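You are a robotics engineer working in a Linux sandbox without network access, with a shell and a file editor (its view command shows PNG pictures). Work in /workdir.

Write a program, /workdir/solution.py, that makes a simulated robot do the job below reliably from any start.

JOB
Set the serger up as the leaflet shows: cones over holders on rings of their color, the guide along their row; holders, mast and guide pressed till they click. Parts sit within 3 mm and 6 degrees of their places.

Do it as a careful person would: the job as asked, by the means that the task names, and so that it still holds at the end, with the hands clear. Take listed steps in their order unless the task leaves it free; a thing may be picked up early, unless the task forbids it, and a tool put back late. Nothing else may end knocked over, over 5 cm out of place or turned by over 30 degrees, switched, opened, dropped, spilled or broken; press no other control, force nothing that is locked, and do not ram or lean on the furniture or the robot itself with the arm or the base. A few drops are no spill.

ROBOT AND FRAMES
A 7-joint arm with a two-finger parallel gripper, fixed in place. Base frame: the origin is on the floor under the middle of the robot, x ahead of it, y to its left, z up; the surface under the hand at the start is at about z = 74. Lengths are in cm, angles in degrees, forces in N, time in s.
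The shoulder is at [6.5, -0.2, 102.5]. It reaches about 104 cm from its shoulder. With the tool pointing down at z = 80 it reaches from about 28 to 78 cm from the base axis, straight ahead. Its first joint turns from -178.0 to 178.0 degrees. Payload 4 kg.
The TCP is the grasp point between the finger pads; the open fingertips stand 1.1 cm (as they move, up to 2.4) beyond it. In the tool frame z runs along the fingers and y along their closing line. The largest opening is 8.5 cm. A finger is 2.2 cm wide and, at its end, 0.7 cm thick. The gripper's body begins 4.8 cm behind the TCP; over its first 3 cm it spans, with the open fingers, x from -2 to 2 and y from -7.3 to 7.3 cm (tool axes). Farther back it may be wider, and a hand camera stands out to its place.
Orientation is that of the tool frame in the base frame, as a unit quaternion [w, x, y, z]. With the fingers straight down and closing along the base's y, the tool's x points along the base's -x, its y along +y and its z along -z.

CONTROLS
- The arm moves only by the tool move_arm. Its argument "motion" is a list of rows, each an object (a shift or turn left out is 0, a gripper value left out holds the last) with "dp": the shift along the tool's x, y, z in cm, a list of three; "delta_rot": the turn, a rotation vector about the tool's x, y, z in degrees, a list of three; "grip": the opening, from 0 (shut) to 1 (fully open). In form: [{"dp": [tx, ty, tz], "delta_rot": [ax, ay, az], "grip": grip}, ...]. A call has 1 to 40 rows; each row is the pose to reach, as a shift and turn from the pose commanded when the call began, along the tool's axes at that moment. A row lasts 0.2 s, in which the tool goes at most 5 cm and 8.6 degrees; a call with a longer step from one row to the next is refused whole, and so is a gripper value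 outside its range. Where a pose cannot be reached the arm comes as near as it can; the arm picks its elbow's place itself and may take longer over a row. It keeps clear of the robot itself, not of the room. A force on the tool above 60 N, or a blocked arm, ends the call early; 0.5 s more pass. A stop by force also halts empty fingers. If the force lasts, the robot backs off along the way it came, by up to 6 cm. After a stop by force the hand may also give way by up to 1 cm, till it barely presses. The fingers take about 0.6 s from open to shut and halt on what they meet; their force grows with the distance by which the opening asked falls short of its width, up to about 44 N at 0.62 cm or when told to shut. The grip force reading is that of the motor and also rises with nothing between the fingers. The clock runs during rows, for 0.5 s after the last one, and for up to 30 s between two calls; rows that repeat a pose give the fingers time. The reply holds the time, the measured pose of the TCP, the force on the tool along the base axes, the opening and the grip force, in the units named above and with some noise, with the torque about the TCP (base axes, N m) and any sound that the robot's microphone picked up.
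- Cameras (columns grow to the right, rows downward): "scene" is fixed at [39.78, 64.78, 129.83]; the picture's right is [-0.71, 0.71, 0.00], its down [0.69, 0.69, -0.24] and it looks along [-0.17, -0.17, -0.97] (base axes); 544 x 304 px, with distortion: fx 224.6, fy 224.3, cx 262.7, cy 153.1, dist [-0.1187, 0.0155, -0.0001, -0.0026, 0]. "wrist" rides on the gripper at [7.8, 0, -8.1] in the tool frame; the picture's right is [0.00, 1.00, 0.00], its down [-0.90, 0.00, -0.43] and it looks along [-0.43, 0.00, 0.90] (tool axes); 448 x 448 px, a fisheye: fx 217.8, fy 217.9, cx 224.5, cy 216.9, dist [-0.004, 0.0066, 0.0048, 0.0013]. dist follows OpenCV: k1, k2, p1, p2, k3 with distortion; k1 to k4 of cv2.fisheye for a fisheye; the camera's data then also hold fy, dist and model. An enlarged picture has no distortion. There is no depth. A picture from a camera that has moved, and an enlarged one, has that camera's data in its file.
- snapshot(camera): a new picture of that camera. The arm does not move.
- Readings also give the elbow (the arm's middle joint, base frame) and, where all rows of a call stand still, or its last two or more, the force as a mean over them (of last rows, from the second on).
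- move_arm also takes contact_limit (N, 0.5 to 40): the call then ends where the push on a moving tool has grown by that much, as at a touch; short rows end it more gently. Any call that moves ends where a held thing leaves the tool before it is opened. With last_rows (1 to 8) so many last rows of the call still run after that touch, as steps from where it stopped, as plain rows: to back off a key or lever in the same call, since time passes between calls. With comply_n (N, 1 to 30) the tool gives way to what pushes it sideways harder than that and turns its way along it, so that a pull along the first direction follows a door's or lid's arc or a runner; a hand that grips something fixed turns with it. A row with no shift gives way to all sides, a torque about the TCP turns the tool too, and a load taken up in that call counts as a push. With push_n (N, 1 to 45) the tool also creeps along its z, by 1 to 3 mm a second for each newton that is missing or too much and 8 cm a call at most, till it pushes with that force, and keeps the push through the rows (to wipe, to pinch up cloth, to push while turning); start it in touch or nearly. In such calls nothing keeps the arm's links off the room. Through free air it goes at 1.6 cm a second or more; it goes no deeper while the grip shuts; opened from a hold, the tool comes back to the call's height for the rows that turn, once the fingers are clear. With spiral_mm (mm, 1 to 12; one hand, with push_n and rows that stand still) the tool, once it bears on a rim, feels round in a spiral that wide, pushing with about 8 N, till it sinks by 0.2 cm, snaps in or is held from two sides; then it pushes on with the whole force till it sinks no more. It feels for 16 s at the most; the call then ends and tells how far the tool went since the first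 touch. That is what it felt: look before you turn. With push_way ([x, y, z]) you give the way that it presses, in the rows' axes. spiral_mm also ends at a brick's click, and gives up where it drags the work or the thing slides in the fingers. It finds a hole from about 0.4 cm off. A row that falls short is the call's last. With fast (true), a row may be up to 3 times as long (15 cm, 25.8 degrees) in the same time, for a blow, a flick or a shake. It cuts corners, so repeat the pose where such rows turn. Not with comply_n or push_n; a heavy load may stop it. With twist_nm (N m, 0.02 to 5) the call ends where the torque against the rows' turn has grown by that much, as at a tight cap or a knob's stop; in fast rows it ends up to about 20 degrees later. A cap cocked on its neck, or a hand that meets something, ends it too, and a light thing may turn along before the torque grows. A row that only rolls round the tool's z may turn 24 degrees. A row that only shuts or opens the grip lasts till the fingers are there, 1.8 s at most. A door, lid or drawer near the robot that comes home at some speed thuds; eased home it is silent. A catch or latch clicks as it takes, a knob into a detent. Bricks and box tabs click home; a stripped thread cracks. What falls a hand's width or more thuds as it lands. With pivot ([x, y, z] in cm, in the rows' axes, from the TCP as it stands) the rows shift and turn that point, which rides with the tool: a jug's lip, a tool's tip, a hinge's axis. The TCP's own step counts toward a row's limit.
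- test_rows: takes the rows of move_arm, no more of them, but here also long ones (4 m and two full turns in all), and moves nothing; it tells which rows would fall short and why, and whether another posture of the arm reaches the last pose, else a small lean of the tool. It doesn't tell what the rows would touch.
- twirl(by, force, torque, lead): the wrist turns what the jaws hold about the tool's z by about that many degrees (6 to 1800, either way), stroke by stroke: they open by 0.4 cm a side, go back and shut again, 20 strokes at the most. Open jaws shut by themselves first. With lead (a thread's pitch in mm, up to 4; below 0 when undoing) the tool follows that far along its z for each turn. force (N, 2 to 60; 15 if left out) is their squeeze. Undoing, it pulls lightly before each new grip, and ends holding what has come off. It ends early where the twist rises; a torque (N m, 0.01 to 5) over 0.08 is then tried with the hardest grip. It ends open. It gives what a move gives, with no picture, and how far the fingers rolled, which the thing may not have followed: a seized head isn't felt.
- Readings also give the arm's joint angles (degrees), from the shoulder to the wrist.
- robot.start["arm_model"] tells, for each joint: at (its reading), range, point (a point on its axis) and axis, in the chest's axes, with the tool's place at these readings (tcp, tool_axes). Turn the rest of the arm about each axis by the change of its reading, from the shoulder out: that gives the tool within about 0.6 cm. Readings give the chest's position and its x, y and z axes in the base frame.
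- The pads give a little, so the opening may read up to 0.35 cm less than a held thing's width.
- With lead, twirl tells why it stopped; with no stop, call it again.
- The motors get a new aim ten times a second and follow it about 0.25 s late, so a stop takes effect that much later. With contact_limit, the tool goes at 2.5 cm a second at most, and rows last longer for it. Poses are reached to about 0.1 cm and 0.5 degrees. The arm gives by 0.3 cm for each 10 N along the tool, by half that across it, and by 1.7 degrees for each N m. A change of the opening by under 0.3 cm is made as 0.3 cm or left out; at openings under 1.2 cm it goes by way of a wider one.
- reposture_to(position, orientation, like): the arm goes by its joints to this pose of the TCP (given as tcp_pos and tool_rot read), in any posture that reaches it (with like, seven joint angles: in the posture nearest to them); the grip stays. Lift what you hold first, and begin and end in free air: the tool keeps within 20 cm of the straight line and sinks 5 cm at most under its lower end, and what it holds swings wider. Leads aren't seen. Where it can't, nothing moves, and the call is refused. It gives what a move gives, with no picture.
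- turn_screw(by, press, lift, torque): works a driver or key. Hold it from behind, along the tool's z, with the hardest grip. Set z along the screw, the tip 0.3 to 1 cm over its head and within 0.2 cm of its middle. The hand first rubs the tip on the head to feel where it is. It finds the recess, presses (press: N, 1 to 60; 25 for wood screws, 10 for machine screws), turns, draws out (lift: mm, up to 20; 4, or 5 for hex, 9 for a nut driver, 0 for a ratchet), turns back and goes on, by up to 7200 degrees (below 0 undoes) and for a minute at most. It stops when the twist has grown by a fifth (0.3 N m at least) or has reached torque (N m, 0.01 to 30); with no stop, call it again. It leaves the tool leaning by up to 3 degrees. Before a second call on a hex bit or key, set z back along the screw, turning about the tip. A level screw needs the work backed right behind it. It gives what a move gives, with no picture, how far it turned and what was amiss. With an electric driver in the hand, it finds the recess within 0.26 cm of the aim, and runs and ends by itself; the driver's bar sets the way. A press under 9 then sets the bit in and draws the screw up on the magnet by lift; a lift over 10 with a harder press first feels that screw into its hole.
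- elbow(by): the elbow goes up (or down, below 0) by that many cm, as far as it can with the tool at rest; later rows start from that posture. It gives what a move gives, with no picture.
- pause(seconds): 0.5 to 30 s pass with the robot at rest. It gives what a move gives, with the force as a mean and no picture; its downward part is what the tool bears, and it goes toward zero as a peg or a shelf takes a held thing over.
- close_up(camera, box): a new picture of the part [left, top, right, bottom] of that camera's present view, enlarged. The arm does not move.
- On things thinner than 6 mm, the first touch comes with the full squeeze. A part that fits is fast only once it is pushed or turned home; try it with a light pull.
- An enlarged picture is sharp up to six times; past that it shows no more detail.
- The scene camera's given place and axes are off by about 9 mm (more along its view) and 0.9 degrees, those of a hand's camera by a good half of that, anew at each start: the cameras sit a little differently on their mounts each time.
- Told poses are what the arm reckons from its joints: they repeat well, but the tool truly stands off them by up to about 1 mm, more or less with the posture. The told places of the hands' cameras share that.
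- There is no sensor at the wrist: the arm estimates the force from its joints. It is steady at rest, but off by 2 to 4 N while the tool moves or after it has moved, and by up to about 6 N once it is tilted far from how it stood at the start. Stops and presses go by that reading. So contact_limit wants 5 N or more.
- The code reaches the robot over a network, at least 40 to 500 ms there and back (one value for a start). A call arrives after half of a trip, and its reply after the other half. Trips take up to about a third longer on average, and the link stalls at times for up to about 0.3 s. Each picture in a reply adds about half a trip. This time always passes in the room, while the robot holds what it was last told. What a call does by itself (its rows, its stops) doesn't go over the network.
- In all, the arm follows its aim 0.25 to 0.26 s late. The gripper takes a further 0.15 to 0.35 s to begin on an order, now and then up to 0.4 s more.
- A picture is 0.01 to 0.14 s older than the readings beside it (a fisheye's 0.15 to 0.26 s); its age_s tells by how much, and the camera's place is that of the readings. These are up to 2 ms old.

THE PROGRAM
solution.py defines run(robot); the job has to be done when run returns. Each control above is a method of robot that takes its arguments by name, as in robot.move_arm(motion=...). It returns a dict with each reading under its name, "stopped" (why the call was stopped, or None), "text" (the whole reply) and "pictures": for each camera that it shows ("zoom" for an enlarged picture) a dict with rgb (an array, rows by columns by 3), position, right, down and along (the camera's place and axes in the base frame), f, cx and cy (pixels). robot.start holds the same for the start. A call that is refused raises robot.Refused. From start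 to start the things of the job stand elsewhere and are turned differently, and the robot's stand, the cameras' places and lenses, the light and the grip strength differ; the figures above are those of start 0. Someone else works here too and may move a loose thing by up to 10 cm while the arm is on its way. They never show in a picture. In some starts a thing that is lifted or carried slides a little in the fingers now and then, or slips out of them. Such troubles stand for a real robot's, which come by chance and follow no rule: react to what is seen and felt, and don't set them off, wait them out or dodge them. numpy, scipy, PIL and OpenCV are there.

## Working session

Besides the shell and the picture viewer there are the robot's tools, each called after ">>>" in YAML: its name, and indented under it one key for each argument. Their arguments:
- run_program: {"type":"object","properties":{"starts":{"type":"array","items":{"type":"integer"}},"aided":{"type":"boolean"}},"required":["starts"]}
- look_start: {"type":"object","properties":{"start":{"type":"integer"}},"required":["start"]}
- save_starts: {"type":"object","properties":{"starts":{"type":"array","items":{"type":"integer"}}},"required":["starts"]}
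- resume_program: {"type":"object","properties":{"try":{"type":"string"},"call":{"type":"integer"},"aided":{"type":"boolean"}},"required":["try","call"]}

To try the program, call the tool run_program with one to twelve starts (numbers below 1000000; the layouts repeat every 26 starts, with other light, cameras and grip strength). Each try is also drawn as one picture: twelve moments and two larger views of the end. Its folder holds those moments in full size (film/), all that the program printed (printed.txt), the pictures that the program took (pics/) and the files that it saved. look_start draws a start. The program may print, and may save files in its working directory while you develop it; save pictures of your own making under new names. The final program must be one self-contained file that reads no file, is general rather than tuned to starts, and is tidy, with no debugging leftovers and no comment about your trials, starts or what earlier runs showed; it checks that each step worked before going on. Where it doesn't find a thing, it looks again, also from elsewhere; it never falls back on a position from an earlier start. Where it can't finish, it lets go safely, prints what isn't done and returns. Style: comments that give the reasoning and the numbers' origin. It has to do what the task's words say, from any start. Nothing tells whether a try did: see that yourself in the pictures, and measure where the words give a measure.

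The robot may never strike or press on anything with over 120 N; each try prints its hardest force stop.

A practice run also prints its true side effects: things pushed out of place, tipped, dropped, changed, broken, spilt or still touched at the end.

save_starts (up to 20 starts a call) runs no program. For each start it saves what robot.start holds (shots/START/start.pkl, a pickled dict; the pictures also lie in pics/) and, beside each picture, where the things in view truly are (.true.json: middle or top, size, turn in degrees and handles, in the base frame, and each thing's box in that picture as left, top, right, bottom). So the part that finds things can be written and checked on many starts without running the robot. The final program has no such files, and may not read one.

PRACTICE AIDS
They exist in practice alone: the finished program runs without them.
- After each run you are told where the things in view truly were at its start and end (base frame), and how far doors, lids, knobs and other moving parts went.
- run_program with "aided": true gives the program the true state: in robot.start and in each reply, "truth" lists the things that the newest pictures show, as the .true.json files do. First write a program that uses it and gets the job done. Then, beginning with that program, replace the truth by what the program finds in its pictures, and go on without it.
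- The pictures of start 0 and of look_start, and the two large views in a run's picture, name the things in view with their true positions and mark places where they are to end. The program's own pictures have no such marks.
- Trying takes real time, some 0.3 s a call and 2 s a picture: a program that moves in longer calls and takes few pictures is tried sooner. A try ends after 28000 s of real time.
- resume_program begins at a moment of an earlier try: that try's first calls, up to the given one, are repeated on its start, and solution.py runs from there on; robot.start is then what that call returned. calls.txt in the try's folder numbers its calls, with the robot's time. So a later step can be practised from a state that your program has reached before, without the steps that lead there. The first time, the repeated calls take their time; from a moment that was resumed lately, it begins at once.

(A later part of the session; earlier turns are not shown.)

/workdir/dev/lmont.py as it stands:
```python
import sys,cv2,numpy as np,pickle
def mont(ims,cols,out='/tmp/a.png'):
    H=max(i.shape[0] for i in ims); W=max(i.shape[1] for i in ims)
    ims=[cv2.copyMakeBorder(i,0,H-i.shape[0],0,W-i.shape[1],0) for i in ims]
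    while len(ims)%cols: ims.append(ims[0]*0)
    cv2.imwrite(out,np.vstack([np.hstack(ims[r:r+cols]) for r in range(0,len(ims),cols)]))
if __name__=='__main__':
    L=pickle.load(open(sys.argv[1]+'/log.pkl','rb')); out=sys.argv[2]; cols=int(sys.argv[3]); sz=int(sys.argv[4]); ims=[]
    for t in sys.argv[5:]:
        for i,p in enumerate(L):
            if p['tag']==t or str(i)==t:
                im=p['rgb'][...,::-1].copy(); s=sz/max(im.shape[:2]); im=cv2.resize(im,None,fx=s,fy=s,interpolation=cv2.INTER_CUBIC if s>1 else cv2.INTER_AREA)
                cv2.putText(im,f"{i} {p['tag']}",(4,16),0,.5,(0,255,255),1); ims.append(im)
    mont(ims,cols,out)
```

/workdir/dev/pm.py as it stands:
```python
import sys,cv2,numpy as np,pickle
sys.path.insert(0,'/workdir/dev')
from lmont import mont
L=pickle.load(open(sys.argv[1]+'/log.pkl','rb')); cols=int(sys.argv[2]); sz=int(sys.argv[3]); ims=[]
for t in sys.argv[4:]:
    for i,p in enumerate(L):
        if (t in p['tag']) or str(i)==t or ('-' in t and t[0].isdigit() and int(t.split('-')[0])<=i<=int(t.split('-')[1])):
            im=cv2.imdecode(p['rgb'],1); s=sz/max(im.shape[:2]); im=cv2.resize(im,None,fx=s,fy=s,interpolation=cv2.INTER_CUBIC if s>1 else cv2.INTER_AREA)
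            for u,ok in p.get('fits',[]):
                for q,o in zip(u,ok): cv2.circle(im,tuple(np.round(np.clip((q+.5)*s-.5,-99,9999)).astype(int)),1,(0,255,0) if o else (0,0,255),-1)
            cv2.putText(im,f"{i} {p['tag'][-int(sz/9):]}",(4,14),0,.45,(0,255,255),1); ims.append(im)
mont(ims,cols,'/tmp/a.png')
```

>>> run_program:
  starts: [118,123,125,127,122,116]
  aided: true

```text
start 118: the program ran to its end; ended at 105 s after 57 calls; force stops 0; side effects: none; picture: runs/053_start118/film.png
truly, at the start (base frame, cm): serger cone middle [38.9, -13.6, 79.6], turned -35.0 degrees; serger cone middle [82.2, 11.6, 79.6], turned 23.0 degrees; serger cone middle [65.5, 3.6, 79.6], turned 146.0 degrees; serger cone middle [73.6, -2.9, 79.6], turned -97.0 degrees; trim catcher middle [32.3, -62.9, 76.5], turned 11.0 degrees; cone holder middle [56.8, -5.7, 76.0], turned 167.0 degrees; cone holder middle [56.6, -17.8, 76.0], turned 158.0 degrees; cone holder middle [92.2, -7.7, 76.0], turned 70.0 degrees; cone holder middle [70.1, -27.6, 76.0], turned 30.0 degrees; thread mast middle [76.4, -16.8, 87.0], turned -137.0 degrees
truly, at the end (base frame, cm): serger cone middle [38.9, -13.6, 79.6], turned -35.0 degrees; serger cone middle [82.2, 11.6, 79.6], turned 23.0 degrees; serger cone middle [65.5, 3.6, 79.6], turned 146.0 degrees; serger cone middle [73.6, -2.9, 79.6], turned -97.0 degrees; trim catcher middle [30.3, -38.1, 77.5], turned 135.0 degrees; cone holder middle [56.8, -5.7, 76.0], turned 167.0 degrees; cone holder middle [56.6, -17.8, 76.0], turned 158.0 degrees; cone holder middle [92.2, -7.7, 76.0], turned 70.0 degrees; cone holder middle [70.1, -27.6, 76.0], turned 30.0 degrees; thread mast middle [76.4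, -16.8, 87.0], turned -137.0 degrees; thread guide middle [50.8, -57.6, 75.2], turned 173.0 degrees
The serger is set up.

start 123: the program ran to its end; ended at 82 s after 50 calls; force stops 0; side effects: none; picture: runs/053_start123/film.png
truly, at the start (base frame, cm): serger cone middle [74.6, -14.3, 79.6], turned -88.0 degrees; serger cone middle [49.7, -3.0, 79.6], turned -118.0 degrees; serger cone middle [62.7, 2.6, 79.6], turned -99.0 degrees; serger cone middle [74.1, 11.2, 79.6], turned -16.0 degrees; trim catcher middle [20.2, -50.0, 76.5], turned 172.0 degrees; cone holder middle [62.2, 15.2, 76.0], turned 41.0 degrees; cone holder middle [55.3, 9.9, 76.0], turned -74.0 degrees; cone holder middle [72.5, -1.0, 76.0], turned -119.0 degrees; cone holder middle [62.3, -11.4, 76.0], turned 79.0 degrees; thread mast middle [82.8, -6.2, 87.0], turned -123.0 degrees; thread guide middle [45.8, -47.3, 75.2], turned -46.0 degrees
truly, at the end (base frame, cm): serger cone middle [74.6, -14.3, 79.6], turned -88.0 degrees; serger cone middle [49.7, -3.0, 79.6], turned -118.0 degrees; serger cone middle [62.7, 2.6, 79.6], turned -99.0 degrees; serger cone middle [74.1, 11.2, 79.6], turned -16.0 degrees; trim catcher middle [30.1, -31.3, 77.5], turned 136.0 degrees; cone holder middle [62.2, 15.2, 76.0], turned 41.0 degrees; cone holder middle [55.3, 9.9, 76.0], turned -74.0 degrees; cone holder middle [72.5, -1.0, 76.0], turned -119.0 degrees; cone holder middle [62.3, -11.4, 76.0], turned 79.0 degrees; thread mast middle [82.8, -6.2, 87.0], turned -123.0 degrees; thread guide middle [45.8, -47.3, 75.2], turned -46.0 degrees
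The serger is set up.

start 125: the program ran to its end; ended at 99 s after 52 calls; force stops 0; side effects: none; picture: runs/053_start125/film.png
truly, at the start (base frame, cm): serger cone middle [63.6, -17.9, 79.6], turned -150.0 degrees; serger cone middle [54.4, 4.7, 79.6], turned 9.0 degrees; serger cone middle [41.2, -14.5, 79.6], turned 44.0 degrees; serger cone middle [72.4, -12.1, 79.6], turned -76.0 degrees; trim catcher middle [6.4, -66.1, 76.5], turned 109.0 degrees; cone holder middle [56.7, -45.1, 76.0], turned 151.0 degrees; cone holder middle [27.5, -20.4, 76.0], turned -121.0 degrees; cone holder middle [42.6, -24.7, 76.0], turned -150.0 degrees; cone holder middle [57.3, -28.0, 76.0], turned -135.0 degrees; thread mast middle [69.2, -27.4, 87.0], turned -127.0 degrees; thread guide middle [12.1, -55.9, 75.2], turned 140.0 degrees
truly, at the end (base frame, cm): serger cone middle [63.6, -17.9, 79.6], turned -150.0 degrees; serger cone middle [54.4, 4.7, 79.6], turned 9.0 degrees; serger cone middle [41.2, -14.5, 79.6], turned 44.0 degrees; serger cone middle [72.4, -12.1, 79.6], turned -76.0 degrees; trim catcher middle [16.0, -45.1, 77.5], turned 136.0 degrees; cone holder middle [56.7, -45.1, 76.0], turned 151.0 degrees; cone holder middle [27.5, -20.4, 76.0], turned -121.0 degrees; cone holder middle [42.6, -24.7, 76.0], turned -150.0 degrees; cone holder middle [57.3, -28.0, 76.0], turned -135.0 degrees; thread mast middle [69.2, -27.4, 87.0], turned -127.0 degrees; thread guide middle [12.1, -55.9, 75.2], turned 140.0 degrees
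The serger is set up.

start 127: the program ran to its end; ended at 100 s after 42 calls; force stops 0; side effects: none; picture: runs/053_start127/film.png
truly, at the start (base frame, cm): serger cone middle [35.8, 40.2, 79.6], turned -111.0 degrees; serger cone middle [50.0, 33.5, 79.6], turned -125.0 degrees; serger cone middle [38.4, 9.8, 79.6], turned 15.0 degrees; serger cone middle [48.1, 19.5, 79.6], turned 166.0 degrees; trim catcher middle [54.4, -51.8, 76.5], turned 147.0 degrees; cone holder middle [47.3, 8.4, 76.0], turned -180.0 degrees; cone holder middle [69.6, -1.4, 76.0], turned 29.0 degrees; cone holder middle [54.5, 4.5, 76.0], turned -74.0 degrees; cone holder middle [58.9, 14.3, 76.0], turned 90.0 degrees; thread mast middle [69.3, 15.1, 87.0], turned -105.0 degrees; thread guide middle [43.3, -48.5, 75.2], turned 91.0 degrees
truly, at the end (base frame, cm): serger cone middle [35.8, 40.2, 79.6], turned -111.0 degrees; serger cone middle [50.0, 33.5, 79.6], turned -125.0 degrees; serger cone middle [38.4, 9.8, 79.6], turned 15.0 degrees; serger cone middle [48.1, 19.5, 79.6], turned 166.0 degrees; trim catcher middle [43.6, -30.9, 77.5], turned 180.0 degrees; cone holder middle [47.3, 8.4, 76.0], turned -180.0 degrees; cone holder middle [69.6, -1.4, 76.0], turned 29.0 degrees; cone holder middle [54.5, 4.5, 76.0], turned -74.0 degrees; cone holder middle [58.9, 14.3, 76.0], turned 90.0 degrees; thread mast middle [69.3, 15.1, 87.0], turned -105.0 degrees; thread guide middle [43.3, -48.5, 75.2], turned 91.0 degrees
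The serger is set up.

start 122: the program ran to its end; ended at 100 s after 50 calls; force stops 0; side effects: none; picture: runs/053_start122/film.png
truly, at the start (base frame, cm): serger cone middle [17.5, 62.3, 79.6], turned -42.0 degrees; serger cone middle [-3.7, 65.9, 79.6], turned -119.0 degrees; serger cone middle [17.3, 43.1, 79.6], turned 80.0 degrees; serger cone middle [7.9, 74.4, 79.6], turned 156.0 degrees; trim catcher middle [64.3, -2.1, 76.5], turned 155.0 degrees; cone holder middle [6.3, 48.3, 76.0], turned 144.0 degrees; cone holder middle [23.8, 51.1, 76.0], turned 93.0 degrees; cone holder middle [17.2, 28.9, 76.0], turned 50.0 degrees; cone holder middle [36.0, 55.8, 76.0], turned 96.0 degrees; thread mast middle [23.6, 73.6, 87.0], turned -46.0 degrees
truly, at the end (base frame, cm): serger cone middle [17.5, 62.3, 79.6], turned -42.0 degrees; serger cone middle [-3.7, 65.9, 79.6], turned -119.0 degrees; serger cone middle [17.3, 43.1, 79.6], turned 80.0 degrees; serger cone middle [7.9, 74.4, 79.6], turned 156.0 degrees; trim catcher middle [45.3, 15.9, 77.5], turned 46.0 degrees; cone holder middle [6.3, 48.3, 76.0], turned 144.0 degrees; cone holder middle [23.8, 51.1, 76.0], turned 93.0 degrees; cone holder middle [17.2, 28.9, 76.0], turned 50.0 degrees; cone holder middle [36.0, 55.8, 76.0], turned 96.0 degrees; thread mast middle [23.6, 73.6, 87.0], turned -46.0 degrees; thread guide middle [57.5, 19.1, 75.2], turned -132.0 degrees
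The serger is set up.

start 116: the program ran to its end; ended at 80 s after 48 calls; force stops 0; side effects: none; picture: runs/053_start116/film.png
truly, at the start (base frame, cm): serger cone middle [51.8, 43.1, 79.6], turned -104.0 degrees; serger cone middle [39.9, 61.1, 79.6], turned 62.0 degrees; serger cone middle [57.0, 66.8, 79.6], turned -71.0 degrees; serger cone middle [63.8, 34.9, 79.6], turned -174.0 degrees; cone holder middle [39.9, 47.9, 76.0], turned 151.0 degrees; cone holder middle [49.7, 35.1, 76.0], turned -89.0 degrees; cone holder middle [43.5, 27.1, 76.0], turned -158.0 degrees; cone holder middle [77.3, 19.8, 76.0], turned 24.0 degrees; thread mast middle [59.4, 55.2, 87.0], turned -116.0 degrees; thread guide middle [52.8, -20.3, 75.2], turned 148.0 degrees; mast block middle [59.4, 55.2, 75.7], turned -116.0 degrees
truly, at the end (base frame, cm): serger cone middle [51.8, 43.1, 79.6], turned -104.0 degrees; serger cone middle [39.9, 61.1, 79.6], turned 62.0 degrees; serger cone middle [57.0, 66.8, 79.6], turned -71.0 degrees; serger cone middle [63.8, 34.9, 79.6], turned -174.0 degrees; trim catcher middle [48.5, -5.7, 77.5], turned 0.0 degrees; cone holder middle [39.9, 47.9, 76.0], turned 151.0 degrees; cone holder middle [49.7, 35.1, 76.0], turned -89.0 degrees; cone holder middle [43.5, 27.1, 76.0], turned -158.0 degrees; cone holder middle [77.3, 19.8, 76.0], turned 24.0 degrees; thread mast middle [59.4, 55.2, 87.0], turned -116.0 degrees; thread guide middle [52.8, -20.3, 75.2], turned 148.0 degrees
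The serger is set up.
```

```bash
cd /workdir && for s in 127 118; do echo "== $s"; sed -n '/pick>settle/,$p' runs/053_start$s/log.txt | cut -c1-210; done; for s in 116 122 123 125; do echo "== $s"; grep -E "SEAT|miss|fit (trim|tray)" runs/053_start$s/log.txt | tail -8 | cut -c1-190; done
```

```text
== 127
== 118
== 116
     fit trim catcher 0.75 at [ -8.16 -26.49   5.53] tilt 0.3 moved [-0.17  0.19  0.22] [ 0.1 -0.6 -0.2] truth off [-0.17 -0.21 -0.26] tilt 0
     fit tray 0.68 at [ -8.09 -27.12   1.  ] tilt 0.0 moved [-0.08 -0.42  0.  ] [0. 0. 0.] 
SEAT [ -8.09 -27.12   1.  ] serger [56.4  21.12 74.  ] 0.21709191952580656
     fit trim catcher 0.80 at [ -8.02 -27.13   1.28] tilt 0.1 moved [ 0.02 -0.05 -0.  ] [-0.  -0.  -0.3] truth off [-0.01 -0.34 -0.22] tilt 1
     fit trim catcher 0.77 at [ -7.99 -27.11   1.31] tilt 0.2 moved [-0.02 -0.07 -0.02] [ 0.  -0.2 -0.7] truth off [ 0.01 -0.33 -0.19] tilt 1
     fit trim catcher 0.78 at [ -7.99 -27.07   1.3 ] tilt 0.7 moved [-0.05 -0.07 -0.  ] [ 0.3 -0.6 -1. ] truth off [-0.01 -0.3  -0.19] tilt 1
     fit trim catcher 0.83 at [ -7.95 -27.06   0.82] tilt 0.5 moved [ 0.14  0.06 -0.18] [ 0.  -0.5 -0.2] truth off [ 0.04 -0.27 -0.17] tilt 0
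     miss trim catcher [ 0.14  0.06 -0.18] 0.5
== 122
     fit trim catcher 0.66 at [ -8.05 -26.75   5.6 ] tilt 0.6 moved [-0.01  0.   -0.01] [-0.1 -0.   0.9] truth off [0.05 0.15 0.01] tilt 1
     fit tray 0.89 at [ -7.91 -26.7    1.  ] tilt 0.0 moved [0.06 0.06 0.  ] [ 0.  0. -0.] 
SEAT [ -7.91 -26.7    1.  ] serger [32.   40.53 74.  ] 45.01472445830021
     fit trim catcher 0.64 at [ -7.94 -26.76   1.36] tilt 0.2 moved [ 0.03  0.01 -0.06] [ 0.  -0.   0.4] truth off [ 0.01  0.09 -0.04] tilt 0
     fit trim catcher 0.69 at [ -7.96 -26.75   1.4 ] tilt 0.2 moved [ 0.01  0.03 -0.1 ] [-0.2 -0.2  0.6] truth off [-0.    0.09  0.  ] tilt 0
     fit trim catcher 0.71 at [ -7.96 -26.75   1.41] tilt 0.1 moved [ 0.01  0.03 -0.11] [-0.2  0.1  0.8] truth off [0.   0.1  0.01] tilt 0
     fit trim catcher 0.86 at [ -7.94 -26.81   0.98] tilt 0.1 moved [ 0.06 -0.1  -0.02] [-0.1  0.   0.7] truth off [ 0.05  0.07 -0.01] tilt 0
     miss trim catcher [-0.03 -0.11 -0.02] 0.7
== 123
     fit trim catcher 0.70 at [ -8.05 -26.76   5.69] tilt 0.5 moved [0.01 0.02 0.  ] [-0.2  0.2  0.5] truth off [ 0.15  0.03 -0.  ] tilt 1
     fit tray 0.85 at [ -7.81 -26.75   1.  ] tilt 0.0 moved [ 0.1  -0.17  0.  ] [ 0.  0. -0.] 
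SEAT [ -7.81 -26.75   1.  ] serger [ 54.6  -17.84  74.  ] -45.23259818620877
     fit trim catcher 0.67 at [ -7.71 -26.83   0.98] tilt 0.7 moved [ 0.02  0.07 -0.07] [0.1 0.1 0.2] truth off [ 0.    0.06 -0.01] tilt 0
     fit trim catcher 0.68 at [ -7.74 -26.87   1.02] tilt 0.4 moved [ 0.04  0.1  -0.12] [-0.3  0.2  0.1] truth off [-0.03  0.05  0.02] tilt 0
     fit trim catcher 0.66 at [ -7.76 -26.89   1.04] tilt 0.3 moved [ 0.06  0.13 -0.15] [-0.7  0.3 -0. ] truth off [-0.05  0.04  0.04] tilt 0
     fit trim catcher 0.82 at [ -7.76 -26.89   1.  ] tilt 0.1 moved [-0.06 -0.14 -0.  ] [0.1 0.1 1.2] truth off [-0.05  0.03  0.  ] tilt 0
     miss trim catcher [-0.05  0.14 -0.  ] 1.2
== 125
     fit trim catcher 0.70 at [ -7.86 -26.72   5.68] tilt 0.5 moved [-0.01 -0.04 -0.02] [-0.   0.3  0.2] truth off [ 0.05  0.05 -0.01] tilt 1
     fit tray 0.85 at [ -7.97 -26.69   1.  ] tilt 0.0 moved [ 0.03 -0.01  0.  ] [0. 0. 0.] 
SEAT [ -7.97 -26.69   1.  ] serger [ 40.5  -32.06  74.  ] -45.10523549730377
     fit trim catcher 0.70 at [ -8.08 -26.43   0.98] tilt 0.7 moved [0.02 0.05 0.01] [-0.1 -0.   0.2] truth off [ 0.05  0.1  -0.02] tilt 0
     fit trim catcher 0.70 at [ -8.1  -26.44   1.  ] tilt 0.6 moved [ 0.01  0.07 -0.01] [-0.5 -0.   0.3] truth off [0.04 0.1  0.01] tilt 0
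     fit trim catcher 0.71 at [ -8.1  -26.45   1.  ] tilt 0.5 moved [ 0.03  0.07 -0.01] [-0.6  0.1  0. ] truth off [0.04 0.09 0.  ] tilt 0
     fit trim catcher 0.88 at [ -8.08 -26.58   0.98] tilt 0.2 moved [ 0.    0.15 -0.02] [-0.2 -0.   0.9] truth off [-0.02  0.01 -0.01] tilt 0
     miss trim catcher [ 0.11 -0.11 -0.02] 0.9
```

```bash
cd /workdir && for s in 127 118 125; do echo "== $s"; sed -n '/pick>grip/,$p' runs/053_start$s/log.txt | tail -n +5 | grep -v " pic " | sed 's/_work>install>//' | cut -c1-200; done
```

```text
== 127
     fit trim catcher 0.90 at [  3.24 -47.78   0.  ] tilt 0.0 moved [0.05 0.08 0.  ] [ 0.  0. -0.] truth off [-0.05 -0.06  0.  ] tilt 0
  #25 59s pick>feel p[50.18, -49.35, 82.95] a[-123.2, -20.1, -0.1] F[0.4, 0.7, 0.3] w1.8 f0 j3=11 {'contact_limit': 7.0} 
     fit trim catcher 0.86 at [  3.28 -47.74   0.  ] tilt 0.0 moved [0.04 0.04 0.  ] [ 0.   0.  -0.2] truth off [-0.01 -0.02  0.  ] tilt 0
  #28 63s pick>feel p[50.26, -49.35, 79.15] a[-123.9, -20.1, -0.1] F[1.0, -0.7, -0.5] w1.8 f0 j3=11 {'contact_limit': 7.0} 
  #29 64s pick>grip p[50.32, -49.39, 79.32] a[-123.6, -20.1, 0.5] F[1.9, 0.7, 2.0] w0.33 f38 j3=11  
  #30 66s pick>go p[50.28, -49.4, 85.25] a[-123.9, -20.1, -0.1] F[-0.1, 2.3, -0.5] w0.29 f39 j3=11  
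     fit trim catcher 0.71 at [  3.22 -47.7    5.86] tilt 1.5 moved [-0.02 -0.    0.04] [-0.5 -0.   1.5] truth off [ 0.08  0.08 -0.04] tilt 2
     fit trim catcher 0.79 at [  3.24 -47.68   5.85] tilt 1.5 moved [-0.06 -0.01  0.06] [-0.4 -0.2  1.8] truth off [ 0.1   0.1  -0.05] tilt 2
     fit trim catcher 0.79 at [  3.22 -47.68   5.85] tilt 1.8 moved [-0.05  0.01  0.05] [-0.6 -0.   1.9] truth off [ 0.1   0.1  -0.04] tilt 2
  #32 71s seat>carry_over p[38.36, -31.12, 84.76] a[-88.2, -19.7, 1.5] F[0.1, 1.1, 0.5] w0.29 f38 j3=6  
     fit trim catcher 0.72 at [ -7.97 -26.73   5.48] tilt 0.3 moved [ 0.04 -0.02 -0.01] [0.  0.  0.4] truth off [ 0.01  0.14 -0.02] tilt 1
     fit trim catcher 0.75 at [ -7.99 -26.74   5.5 ] tilt 0.4 moved [ 0.04 -0.01 -0.03] [-0.1  0.   0.5] truth off [0.   0.13 0.  ] tilt 1
     fit trim catcher 0.69 at [ -8.   -26.75   5.51] tilt 0.5 moved [ 0.04  0.   -0.04] [-0.3  0.1  0.4] truth off [-0.    0.12  0.01] tilt 1
     fit tray 0.89 at [ -7.89 -26.64   1.  ] tilt 0.0 moved [0.11 0.06 0.  ] [0. 0. 0.] 
SEAT [ -7.89 -26.64   1.  ] serger [51.26 -4.07 74.  ] -0.18485867232736342
  #35 74s seat>enter>go p[38.39, -31.07, 82.16] a[-87.4, -19.7, 2.0] F[1.3, 2.1, -0.3] w0.29 f38 j3=5  
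  #36 76s seat>enter>feel p[38.4, -31.07, 81.3] a[-87.4, -19.7, 2.0] F[0.3, 2.1, -0.7] w0.29 f38 j3=5 {'contact_limit': 7.0} {'stopped': 'stopped in row 7: TOUCH'}
  #37 94s seat>enter>push p[38.7, -31.11, 80.2] a[-89.3, -20.5, 2.3] F[2.3, 10.4, 7.0] w0.33 f38 j3=6 {'push_n': 8, 'spiral_mm': 5} {'the tool went since the first touch': [0.24, -0.04, -0.01]}
     fit trim catcher 0.73 at [ -7.59 -26.75   0.98] tilt 0.8 moved [-0.02  0.03  0.01] [-0.1  0.  -0.1] truth off [-0.03  0.09 -0.01] tilt 0
     fit trim catcher 0.70 at [ -7.59 -26.74   0.98] tilt 0.5 moved [-0.02  0.03  0.01] [-0.2  0.3 -0. ] truth off [-0.03  0.1  -0.02] tilt 0
     fit trim catcher 0.70 at [ -7.61 -26.75   0.99] tilt 0.3 moved [-0.02  0.05 -0.  ] [-0.4  0.3  0. ] truth off [-0.04  0.1  -0.  ] tilt 0
  #39 95s seat>lower>feel p[38.7, -31.1, 80.2] a[-89.4, -20.4, 2.2] F[1.1, 11.7, 13.1] w0.33 f39 j3=6 {'contact_limit': 7.0} 
  #40 97s seat>let_go>grip p[38.69, -31.08, 80.2] a[-89.3, -20.3, 2.3] F[1.1, 3.2, -0.2] w1.61 f0 j3=6  
  #41 99s seat>let_go>go p[38.58, -31.44, 88.61] a[-90.0, -19.9, 1.7] F[-0.2, 2.9, 0.1] w1.61 f0 j3=8  
     fit trim catcher 0.83 at [ -7.66 -26.93   0.99] tilt 0.3 moved [ 0.22 -0.29 -0.01] [-0.2  0.2 -0.1] truth off [-0.08 -0.06 -0.01] tilt 0
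     miss trim catcher [-0.22  0.29 -0.01] 0.3
>>> The serger is set up.
cpu 10
== 118
     fit trim catcher 0.82 at [ 11.11 -42.62   0.  ] tilt 0.0 moved [0.04 0.03 0.  ] [0.  0.  0.1] truth off [-0.09  0.01  0.  ] tilt 0
  #35 78s pick>feel p[36.88, -61.62, 82.97] a[-78.6, 29.8, -0.0] F[1.1, -0.3, -0.6] w1.89 f0 j3=22 {'contact_limit': 7.0} 
     fit trim catcher 0.84 at [ 11.11 -42.64   0.  ] tilt 0.0 moved [-0.01 -0.02  0.  ] [ 0.   0.  -0.3] truth off [-0.11 -0.01  0.  ] tilt 0
  #38 80s pick>feel p[36.86, -61.71, 79.15] a[-79.0, 29.8, -0.1] F[1.1, 0.1, -0.3] w1.89 f0 j3=21 {'contact_limit': 7.0} 
  #39 82s pick>grip p[36.84, -61.72, 79.3] a[-78.9, 30.3, -0.5] F[0.9, 0.6, 2.2] w0.31 f39 j3=22  
  #40 83s pick>go p[36.83, -61.71, 85.15] a[-79.2, 30.2, 0.2] F[2.5, -0.2, -2.2] w0.28 f39 j3=24  
     fit trim catcher 0.76 at [ 11.08 -42.62   5.73] tilt 1.5 moved [-0.05  0.05  0.05] [0.6 0.  0.8] truth off [-0.18  0.01 -0.07] tilt 3
     fit trim catcher 0.75 at [ 11.1  -42.64   5.72] tilt 1.5 moved [-0.03  0.06  0.07] [0.5 0.3 0.8] truth off [-0.18 -0.   -0.07] tilt 3
     fit trim catcher 0.76 at [ 11.13 -42.64   5.74] tilt 1.8 moved [-0.    0.04  0.07] [0.7 0.7 1. ] truth off [-0.17 -0.01 -0.06] tilt 3
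  #42 88s seat>carry_over p[28.16, -38.75, 91.12] a[27.0, 30.0, -1.0] F[1.9, 1.8, -0.9] w0.28 f39 j3=-42  
  #43 90s seat>carry_over p[26.39, -34.91, 84.92] a[46.1, 30.2, -1.8] F[1.8, 2.1, -1.1] w0.28 f38 j3=-42  
     fit trim catcher 0.81 at [ -7.95 -26.68   5.62] tilt 0.1 moved [ 0.02 -0.06  0.04] [ 0.5 -0.  -0. ] truth off [-0.03 -0.04 -0.08] tilt 1
     fit trim catcher 0.82 at [ -7.91 -26.68   5.59] tilt 0.3 moved [-0.   -0.02  0.07] [ 0.1 -0.1 -0.2] truth off [-0.01 -0.06 -0.11] tilt 1
     fit trim catcher 0.81 at [ -7.93 -26.69   5.59] tilt 0.1 moved [-0.   -0.03  0.06] [ 0.3 -0.1 -0.2] truth off [-0.02 -0.06 -0.1 ] tilt 1
     fit tray 0.50 at [ -7.87 -26.43   1.  ] tilt 0.0 moved [0.29 0.1  0.  ] [0. 0. 0.] 
SEAT [ -7.87 -26.43   1.  ] serger [ 54.59 -24.97  74.  ] -45.15743831563693
  #46 92s seat>enter>go p[26.61, -34.71, 82.15] a[46.1, 30.2, -1.8] F[2.0, 2.5, 0.0] w0.28 f39 j3=-41  
  #47 93s seat>enter>settle p[26.61, -34.72, 82.16] a[46.1, 30.2, -1.8] F[2.1, 2.7, 0.0] w0.28 f39 j3=-41  
  #48 94s seat>enter>settle p[26.67, -34.8, 82.13] a[46.1, 30.2, -1.8] F[2.1, 2.9, -0.2] w0.28 f38 j3=-41  
  #49 95s seat>enter>settle p[26.63, -34.87, 82.11] a[46.1, 30.2, -1.8] F[2.6, 2.6, -0.4] w0.28 f39 j3=-41  
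  #50 96s seat>enter>settle p[26.62, -34.72, 82.12] a[46.1, 30.2, -1.8] F[2.6, 1.9, 0.2] w0.28 f39 j3=-41  
  #51 98s seat>enter>feel p[26.62, -34.76, 81.32] a[46.4, 30.6, -2.3] F[2.4, 2.1, 0.1] w0.28 f39 j3=-41 {'contact_limit': 7.0} {'stopped': 'stopped in row 7: TOUCH'}
  #52 101s seat>enter>push p[26.59, -34.88, 80.12] a[46.8, 30.2, -2.4] F[1.7, 2.3, -0.4] w0.28 f39 j3=-40 {'push_n': 8, 'spiral_mm': 5} {'stopped': 'stopped in row 8: it sank and bears again, or is he
     fit trim catcher 0.81 at [ -7.76 -26.54   0.88] tilt 0.7 moved [-0.04  0.03 -0.05] [-0.4  0.  -0. ] truth off [-0.02 -0.06 -0.11] tilt 0
     fit trim catcher 0.83 at [ -7.8  -26.54   0.92] tilt 0.3 moved [-0.01 -0.01 -0.08] [-0.   0.1  0.1] truth off [-0.03 -0.04 -0.07] tilt 0
     fit trim catcher 0.81 at [ -7.78 -26.53   0.9 ] tilt 0.6 moved [-0.02  0.01 -0.06] [-0.3  0.3  0.1] truth off [-0.02 -0.05 -0.09] tilt 0
  #54 102s seat>lower>feel p[26.59, -34.88, 80.11] a[46.8, 30.3, -2.4] F[1.1, 2.6, 2.9] w0.28 f39 j3=-40 {'contact_limit': 7.0} 
  #55 104s seat>let_go>grip p[26.6, -34.87, 80.02] a[46.8, 30.3, -2.4] F[2.2, 2.0, -0.8] w1.61 f0 j3=-40  
  #56 105s seat>let_go>go p[26.64, -34.92, 89.01] a[46.7, 30.2, -2.5] F[2.8, 1.0, -0.8] w1.61 f0 j3=-45  
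     fit trim catcher 0.86 at [ -7.77 -26.46   0.92] tilt 1.4 moved [ 0.04 -0.1  -0.08] [ 0.  -1.4  0.6] truth off [-0.01 -0.02 -0.07] tilt 0
     miss trim catcher [-0.1   0.04 -0.08] 1.4
>>> The serger is set up.
cpu 29
== 125
     fit trim catcher 0.89 at [  0.08 -48.15   0.  ] tilt 0.0 moved [ 0.02 -0.01  0.  ] [ 0.   0.  -0.1] truth off [ 0.05 -0.    0.  ] tilt 0
  #27 63s pick>feel p[4.68, -61.63, 83.03] a[-161.4, -19.9, -0.1] F[0.0, 0.3, 0.7] w1.85 f0 j3=12 {'contact_limit': 7.0} 
     fit trim catcher 0.87 at [  0.04 -48.16   0.  ] tilt 0.0 moved [-0.04  0.01  0.  ] [0.  0.  0.1] truth off [0.02 0.01 0.  ] tilt 0
  #30 66s pick>feel p[4.74, -61.59, 79.06] a[-161.3, -20.0, 0.3] F[0.2, -0.2, 2.3] w1.85 f0 j3=12 {'contact_limit': 7.0} 
  #31 67s pick>settle p[4.73, -61.6, 79.15] a[-161.4, -20.0, 0.4] F[0.2, -0.4, 2.2] w1.85 f0 j3=12  
  #32 68s pick>settle p[4.63, -61.64, 79.13] a[-161.3, -20.0, 0.3] F[-0.2, -0.4, 1.5] w1.85 f0 j3=12  
  #33 70s pick>settle p[4.69, -61.51, 79.13] a[-161.2, -20.0, 0.4] F[-0.9, -1.3, 2.2] w1.85 f0 j3=12  
  #34 71s pick>settle p[4.68, -61.6, 79.14] a[-161.3, -20.0, 0.3] F[-0.4, -1.4, 1.7] w1.85 f0 j3=12  
  #35 72s pick>grip p[4.68, -61.65, 79.27] a[-161.1, -20.0, 0.9] F[0.5, -0.6, 3.9] w0.33 f41 j3=12  
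  #36 74s pick>go p[4.68, -61.61, 85.12] a[-161.3, -20.0, 0.3] F[-0.3, 0.0, 0.1] w0.3 f41 j3=12  
     fit trim catcher 0.66 at [ -0.03 -48.09   5.8 ] tilt 1.1 moved [-0.01  0.01  0.01] [-0.1 -0.   1.3] truth off [0.03 0.07 0.  ] tilt 2
     fit trim catcher 0.76 at [  0.01 -48.03   5.8 ] tilt 1.4 moved [-0.08  0.    0.03] [-0.  -0.4  2.1] truth off [0.08 0.07 0.01] tilt 2
     fit trim catcher 0.74 at [ -0.   -48.04   5.81] tilt 1.5 moved [-0.07  0.    0.02] [-0.2  0.   2.2] truth off [0.09 0.07 0.01] tilt 2
  #38 79s seat>carry_over p[12.32, -42.22, 84.89] a[-132.9, -19.5, 1.5] F[0.2, -0.7, 0.1] w0.3 f40 j3=5  
     fit trim catcher 0.70 at [ -7.87 -26.71   5.67] tilt 0.2 moved [-0.02 -0.03 -0.  ] [0. 0. 0.] truth off [ 0.04  0.06 -0.02] tilt 1
     fit trim catcher 0.69 at [ -7.87 -26.71   5.68] tilt 0.3 moved [-0.01 -0.03 -0.01] [-0.   0.2  0.2] truth off [ 0.04  0.06 -0.01] tilt 1
     fit trim catcher 0.70 at [ -7.86 -26.72   5.68] tilt 0.5 moved [-0.01 -0.04 -0.02] [-0.   0.3  0.2] truth off [ 0.05  0.05 -0.01] tilt 1
     fit tray 0.85 at [ -7.97 -26.69   1.  ] tilt 0.0 moved [ 0.03 -0.01  0.  ] [0. 0. 0.] 
SEAT [ -7.97 -26.69   1.  ] serger [ 40.5  -32.06  74.  ] -45.10523549730377
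  #41 82s seat>enter>go p[12.19, -42.12, 82.01] a[-132.7, -19.4, 1.9] F[0.7, -0.2, 0.7] w0.3 f41 j3=4  
  #42 83s seat>enter>settle p[12.19, -42.14, 82.03] a[-132.7, -19.4, 1.9] F[0.7, -0.2, 0.8] w0.3 f40 j3=4  
  #43 84s seat>enter>settle p[12.28, -42.09, 82.03] a[-132.7, -19.4, 1.9] F[0.2, -0.5, 0.9] w0.3 f40 j3=4  
  #44 85s seat>enter>settle p[12.28, -42.09, 82.03] a[-132.7, -19.4, 1.9] F[0.1, -0.7, 0.9] w0.3 f41 j3=4  
  #45 86s seat>enter>settle p[12.28, -42.09, 82.03] a[-132.7, -19.4, 1.9] F[0.2, -0.6, 0.9] w0.3 f40 j3=4  
  #46 88s seat>enter>feel p[12.22, -42.11, 81.28] a[-132.7, -19.4, 1.9] F[0.3, -0.3, 0.3] w0.3 f41 j3=4 {'contact_limit': 7.0} {'stopped': 'stopped in row 7: TOUCH'}
  #47 94s seat>enter>push p[12.34, -41.86, 80.14] a[-133.0, -20.1, 2.4] F[0.7, 1.6, -0.3] w0.3 f40 j3=4 {'push_n': 8, 'spiral_mm': 5} {'stopped': 'stopped in row 8: it sank and bears again, or is held
     fit trim catcher 0.70 at [ -8.08 -26.43   0.98] tilt 0.7 moved [0.02 0.05 0.01] [-0.1 -0.   0.2] truth off [ 0.05  0.1  -0.02] tilt 0
     fit trim catcher 0.70 at [ -8.1  -26.44   1.  ] tilt 0.6 moved [ 0.01  0.07 -0.01] [-0.5 -0.   0.3] truth off [0.04 0.1  0.01] tilt 0
     fit trim catcher 0.71 at [ -8.1  -26.45   1.  ] tilt 0.5 moved [ 0.03  0.07 -0.01] [-0.6  0.1  0. ] truth off [0.04 0.09 0.  ] tilt 0
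  #49 95s seat>lower>feel p[12.32, -41.88, 80.14] a[-132.9, -20.1, 2.4] F[0.9, 2.6, 3.3] w0.3 f41 j3=4 {'contact_limit': 7.0} 
  #50 97s seat>let_go>grip p[12.31, -41.89, 80.14] a[-132.9, -19.9, 2.4] F[0.9, 1.6, -0.9] w1.59 f0 j3=4  
  #51 99s seat>let_go>go p[12.29, -41.89, 88.93] a[-132.9, -19.9, 2.4] F[-0.7, 0.0, 0.6] w1.59 f0 j3=6  
     fit trim catcher 0.88 at [ -8.08 -26.58   0.98] tilt 0.2 moved [ 0.    0.15 -0.02] [-0.2 -0.   0.9] truth off [-0.02  0.01 -0.01] tilt 0
     miss trim catcher [ 0.11 -0.11 -0.02] 0.9
>>> The serger is set up.
cpu 11
```

```bash
cd /workdir && ls runs/034_start104/; for d in runs/034_* runs/053_*; do [ -f $d/log.txt ] && grep -E "enter>(feel|push).* w0\.[0-9]+ " $d/log.txt | sed -E 's/.*enter>//; s/ j3=[-0-9]+//; s/\{.(contact|push)[^}]*\}//' | cut -c1-260 | sed "s/^/${d#runs/} /"; done
```

```text
calls.txt
film
film.png
pics
printed.txt
solution.py
053_start116 feel p[53.5, -6.34, 80.58] a[-90.6, -20.0, -3.2] F[1.0, 0.5, 0.4] w0.27 f31  
053_start118 feel p[26.62, -34.76, 81.32] a[46.4, 30.6, -2.3] F[2.4, 2.1, 0.1] w0.28 f39  {'stopped': 'stopped in row 7: TOUCH'}
053_start118 push p[26.59, -34.88, 80.12] a[46.8, 30.2, -2.4] F[1.7, 2.3, -0.4] w0.28 f39  {'stopped': 'stopped in row 8: it sank and bears again, or is held from two sides', 'the tool went since the first touch': [-0.02, -0.08, -1.17]}
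053_start122 feel p[42.06, 12.28, 80.6] a[-43.3, -19.7, 2.4] F[-0.7, -2.7, 0.6] w0.29 f36  
053_start123 feel p[26.32, -27.98, 80.95] a[-132.7, -19.8, 2.4] F[0.8, 1.0, 1.5] w0.27 f38  {'stopped': 'stopped in row 8: TOUCH'}
053_start123 push p[26.44, -28.05, 80.14] a[-132.8, -19.9, 2.4] F[0.4, 0.5, 0.2] w0.27 f39  {'stopped': 'stopped in row 8: it sank and bears again, or is held from two sides', 'the tool went since the first touch': [0.09, -0.06, -0.79]}
053_start125 feel p[12.22, -42.11, 81.28] a[-132.7, -19.4, 1.9] F[0.3, -0.3, 0.3] w0.3 f41  {'stopped': 'stopped in row 7: TOUCH'}
053_start125 push p[12.34, -41.86, 80.14] a[-133.0, -20.1, 2.4] F[0.7, 1.6, -0.3] w0.3 f40  {'stopped': 'stopped in row 8: it sank and bears again, or is held from two sides', 'the tool went since the first touch': [0.12, 0.29, -0.77]}
053_start127 feel p[38.4, -31.07, 81.3] a[-87.4, -19.7, 2.0] F[0.3, 2.1, -0.7] w0.29 f38  {'stopped': 'stopped in row 7: TOUCH'}
053_start127 push p[38.7, -31.11, 80.2] a[-89.3, -20.5, 2.3] F[2.3, 10.4, 7.0] w0.33 f38  {'the tool went since the first touch': [0.24, -0.04, -0.01]}
```

```bash
cd /workdir && grep " pic " runs/053_start127/log.txt | tail -6; python dev/pm.py runs/053_start127 3 520 $(grep " pic " runs/053_start127/log.txt | tail -3 | awk '{print $3}')
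```

```text
  #27 pic 12 _work>install>pick>inspect_loose>inspect>look
  #31 pic 13 _work>install>pick>measure_hold>look
  #33 pic 14 _work>install>seat>carry_over>measure_hold>look
  #34 pic 15 _work>install>seat>_m>measure_seat>look
  #38 pic 16 _work>install>seat>enter>measure_hold>look
  #42 pic 17 _work>install>seat>_c>check>inspect>look
```

View /tmp/a.png

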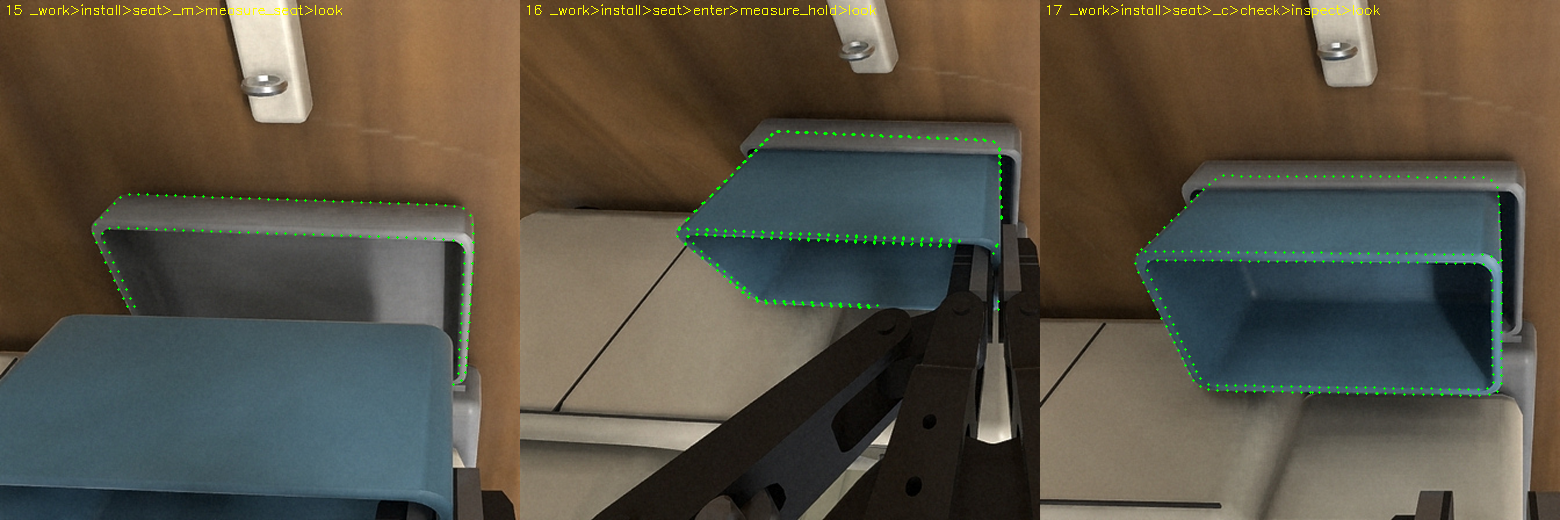

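```bash
cd /workdir && python dev/pm.py runs/053_start118 4 400 $(grep " pic " runs/053_start118/log.txt | tail -4 | awk '{print $3}') && cp /tmp/a.png /tmp/b.png && python dev/pm.py runs/053_start116 4 400 $(grep " pic " runs/053_start116/log.txt | tail -4 | awk '{print $3}') && python -c "
import cv2,numpy as np
cv2.imwrite('/tmp/a.png',np.vstack([cv2.imread('/tmp/b.png'),cv2.imread('/tmp/a.png')]))"
```

```text
(no output)
```

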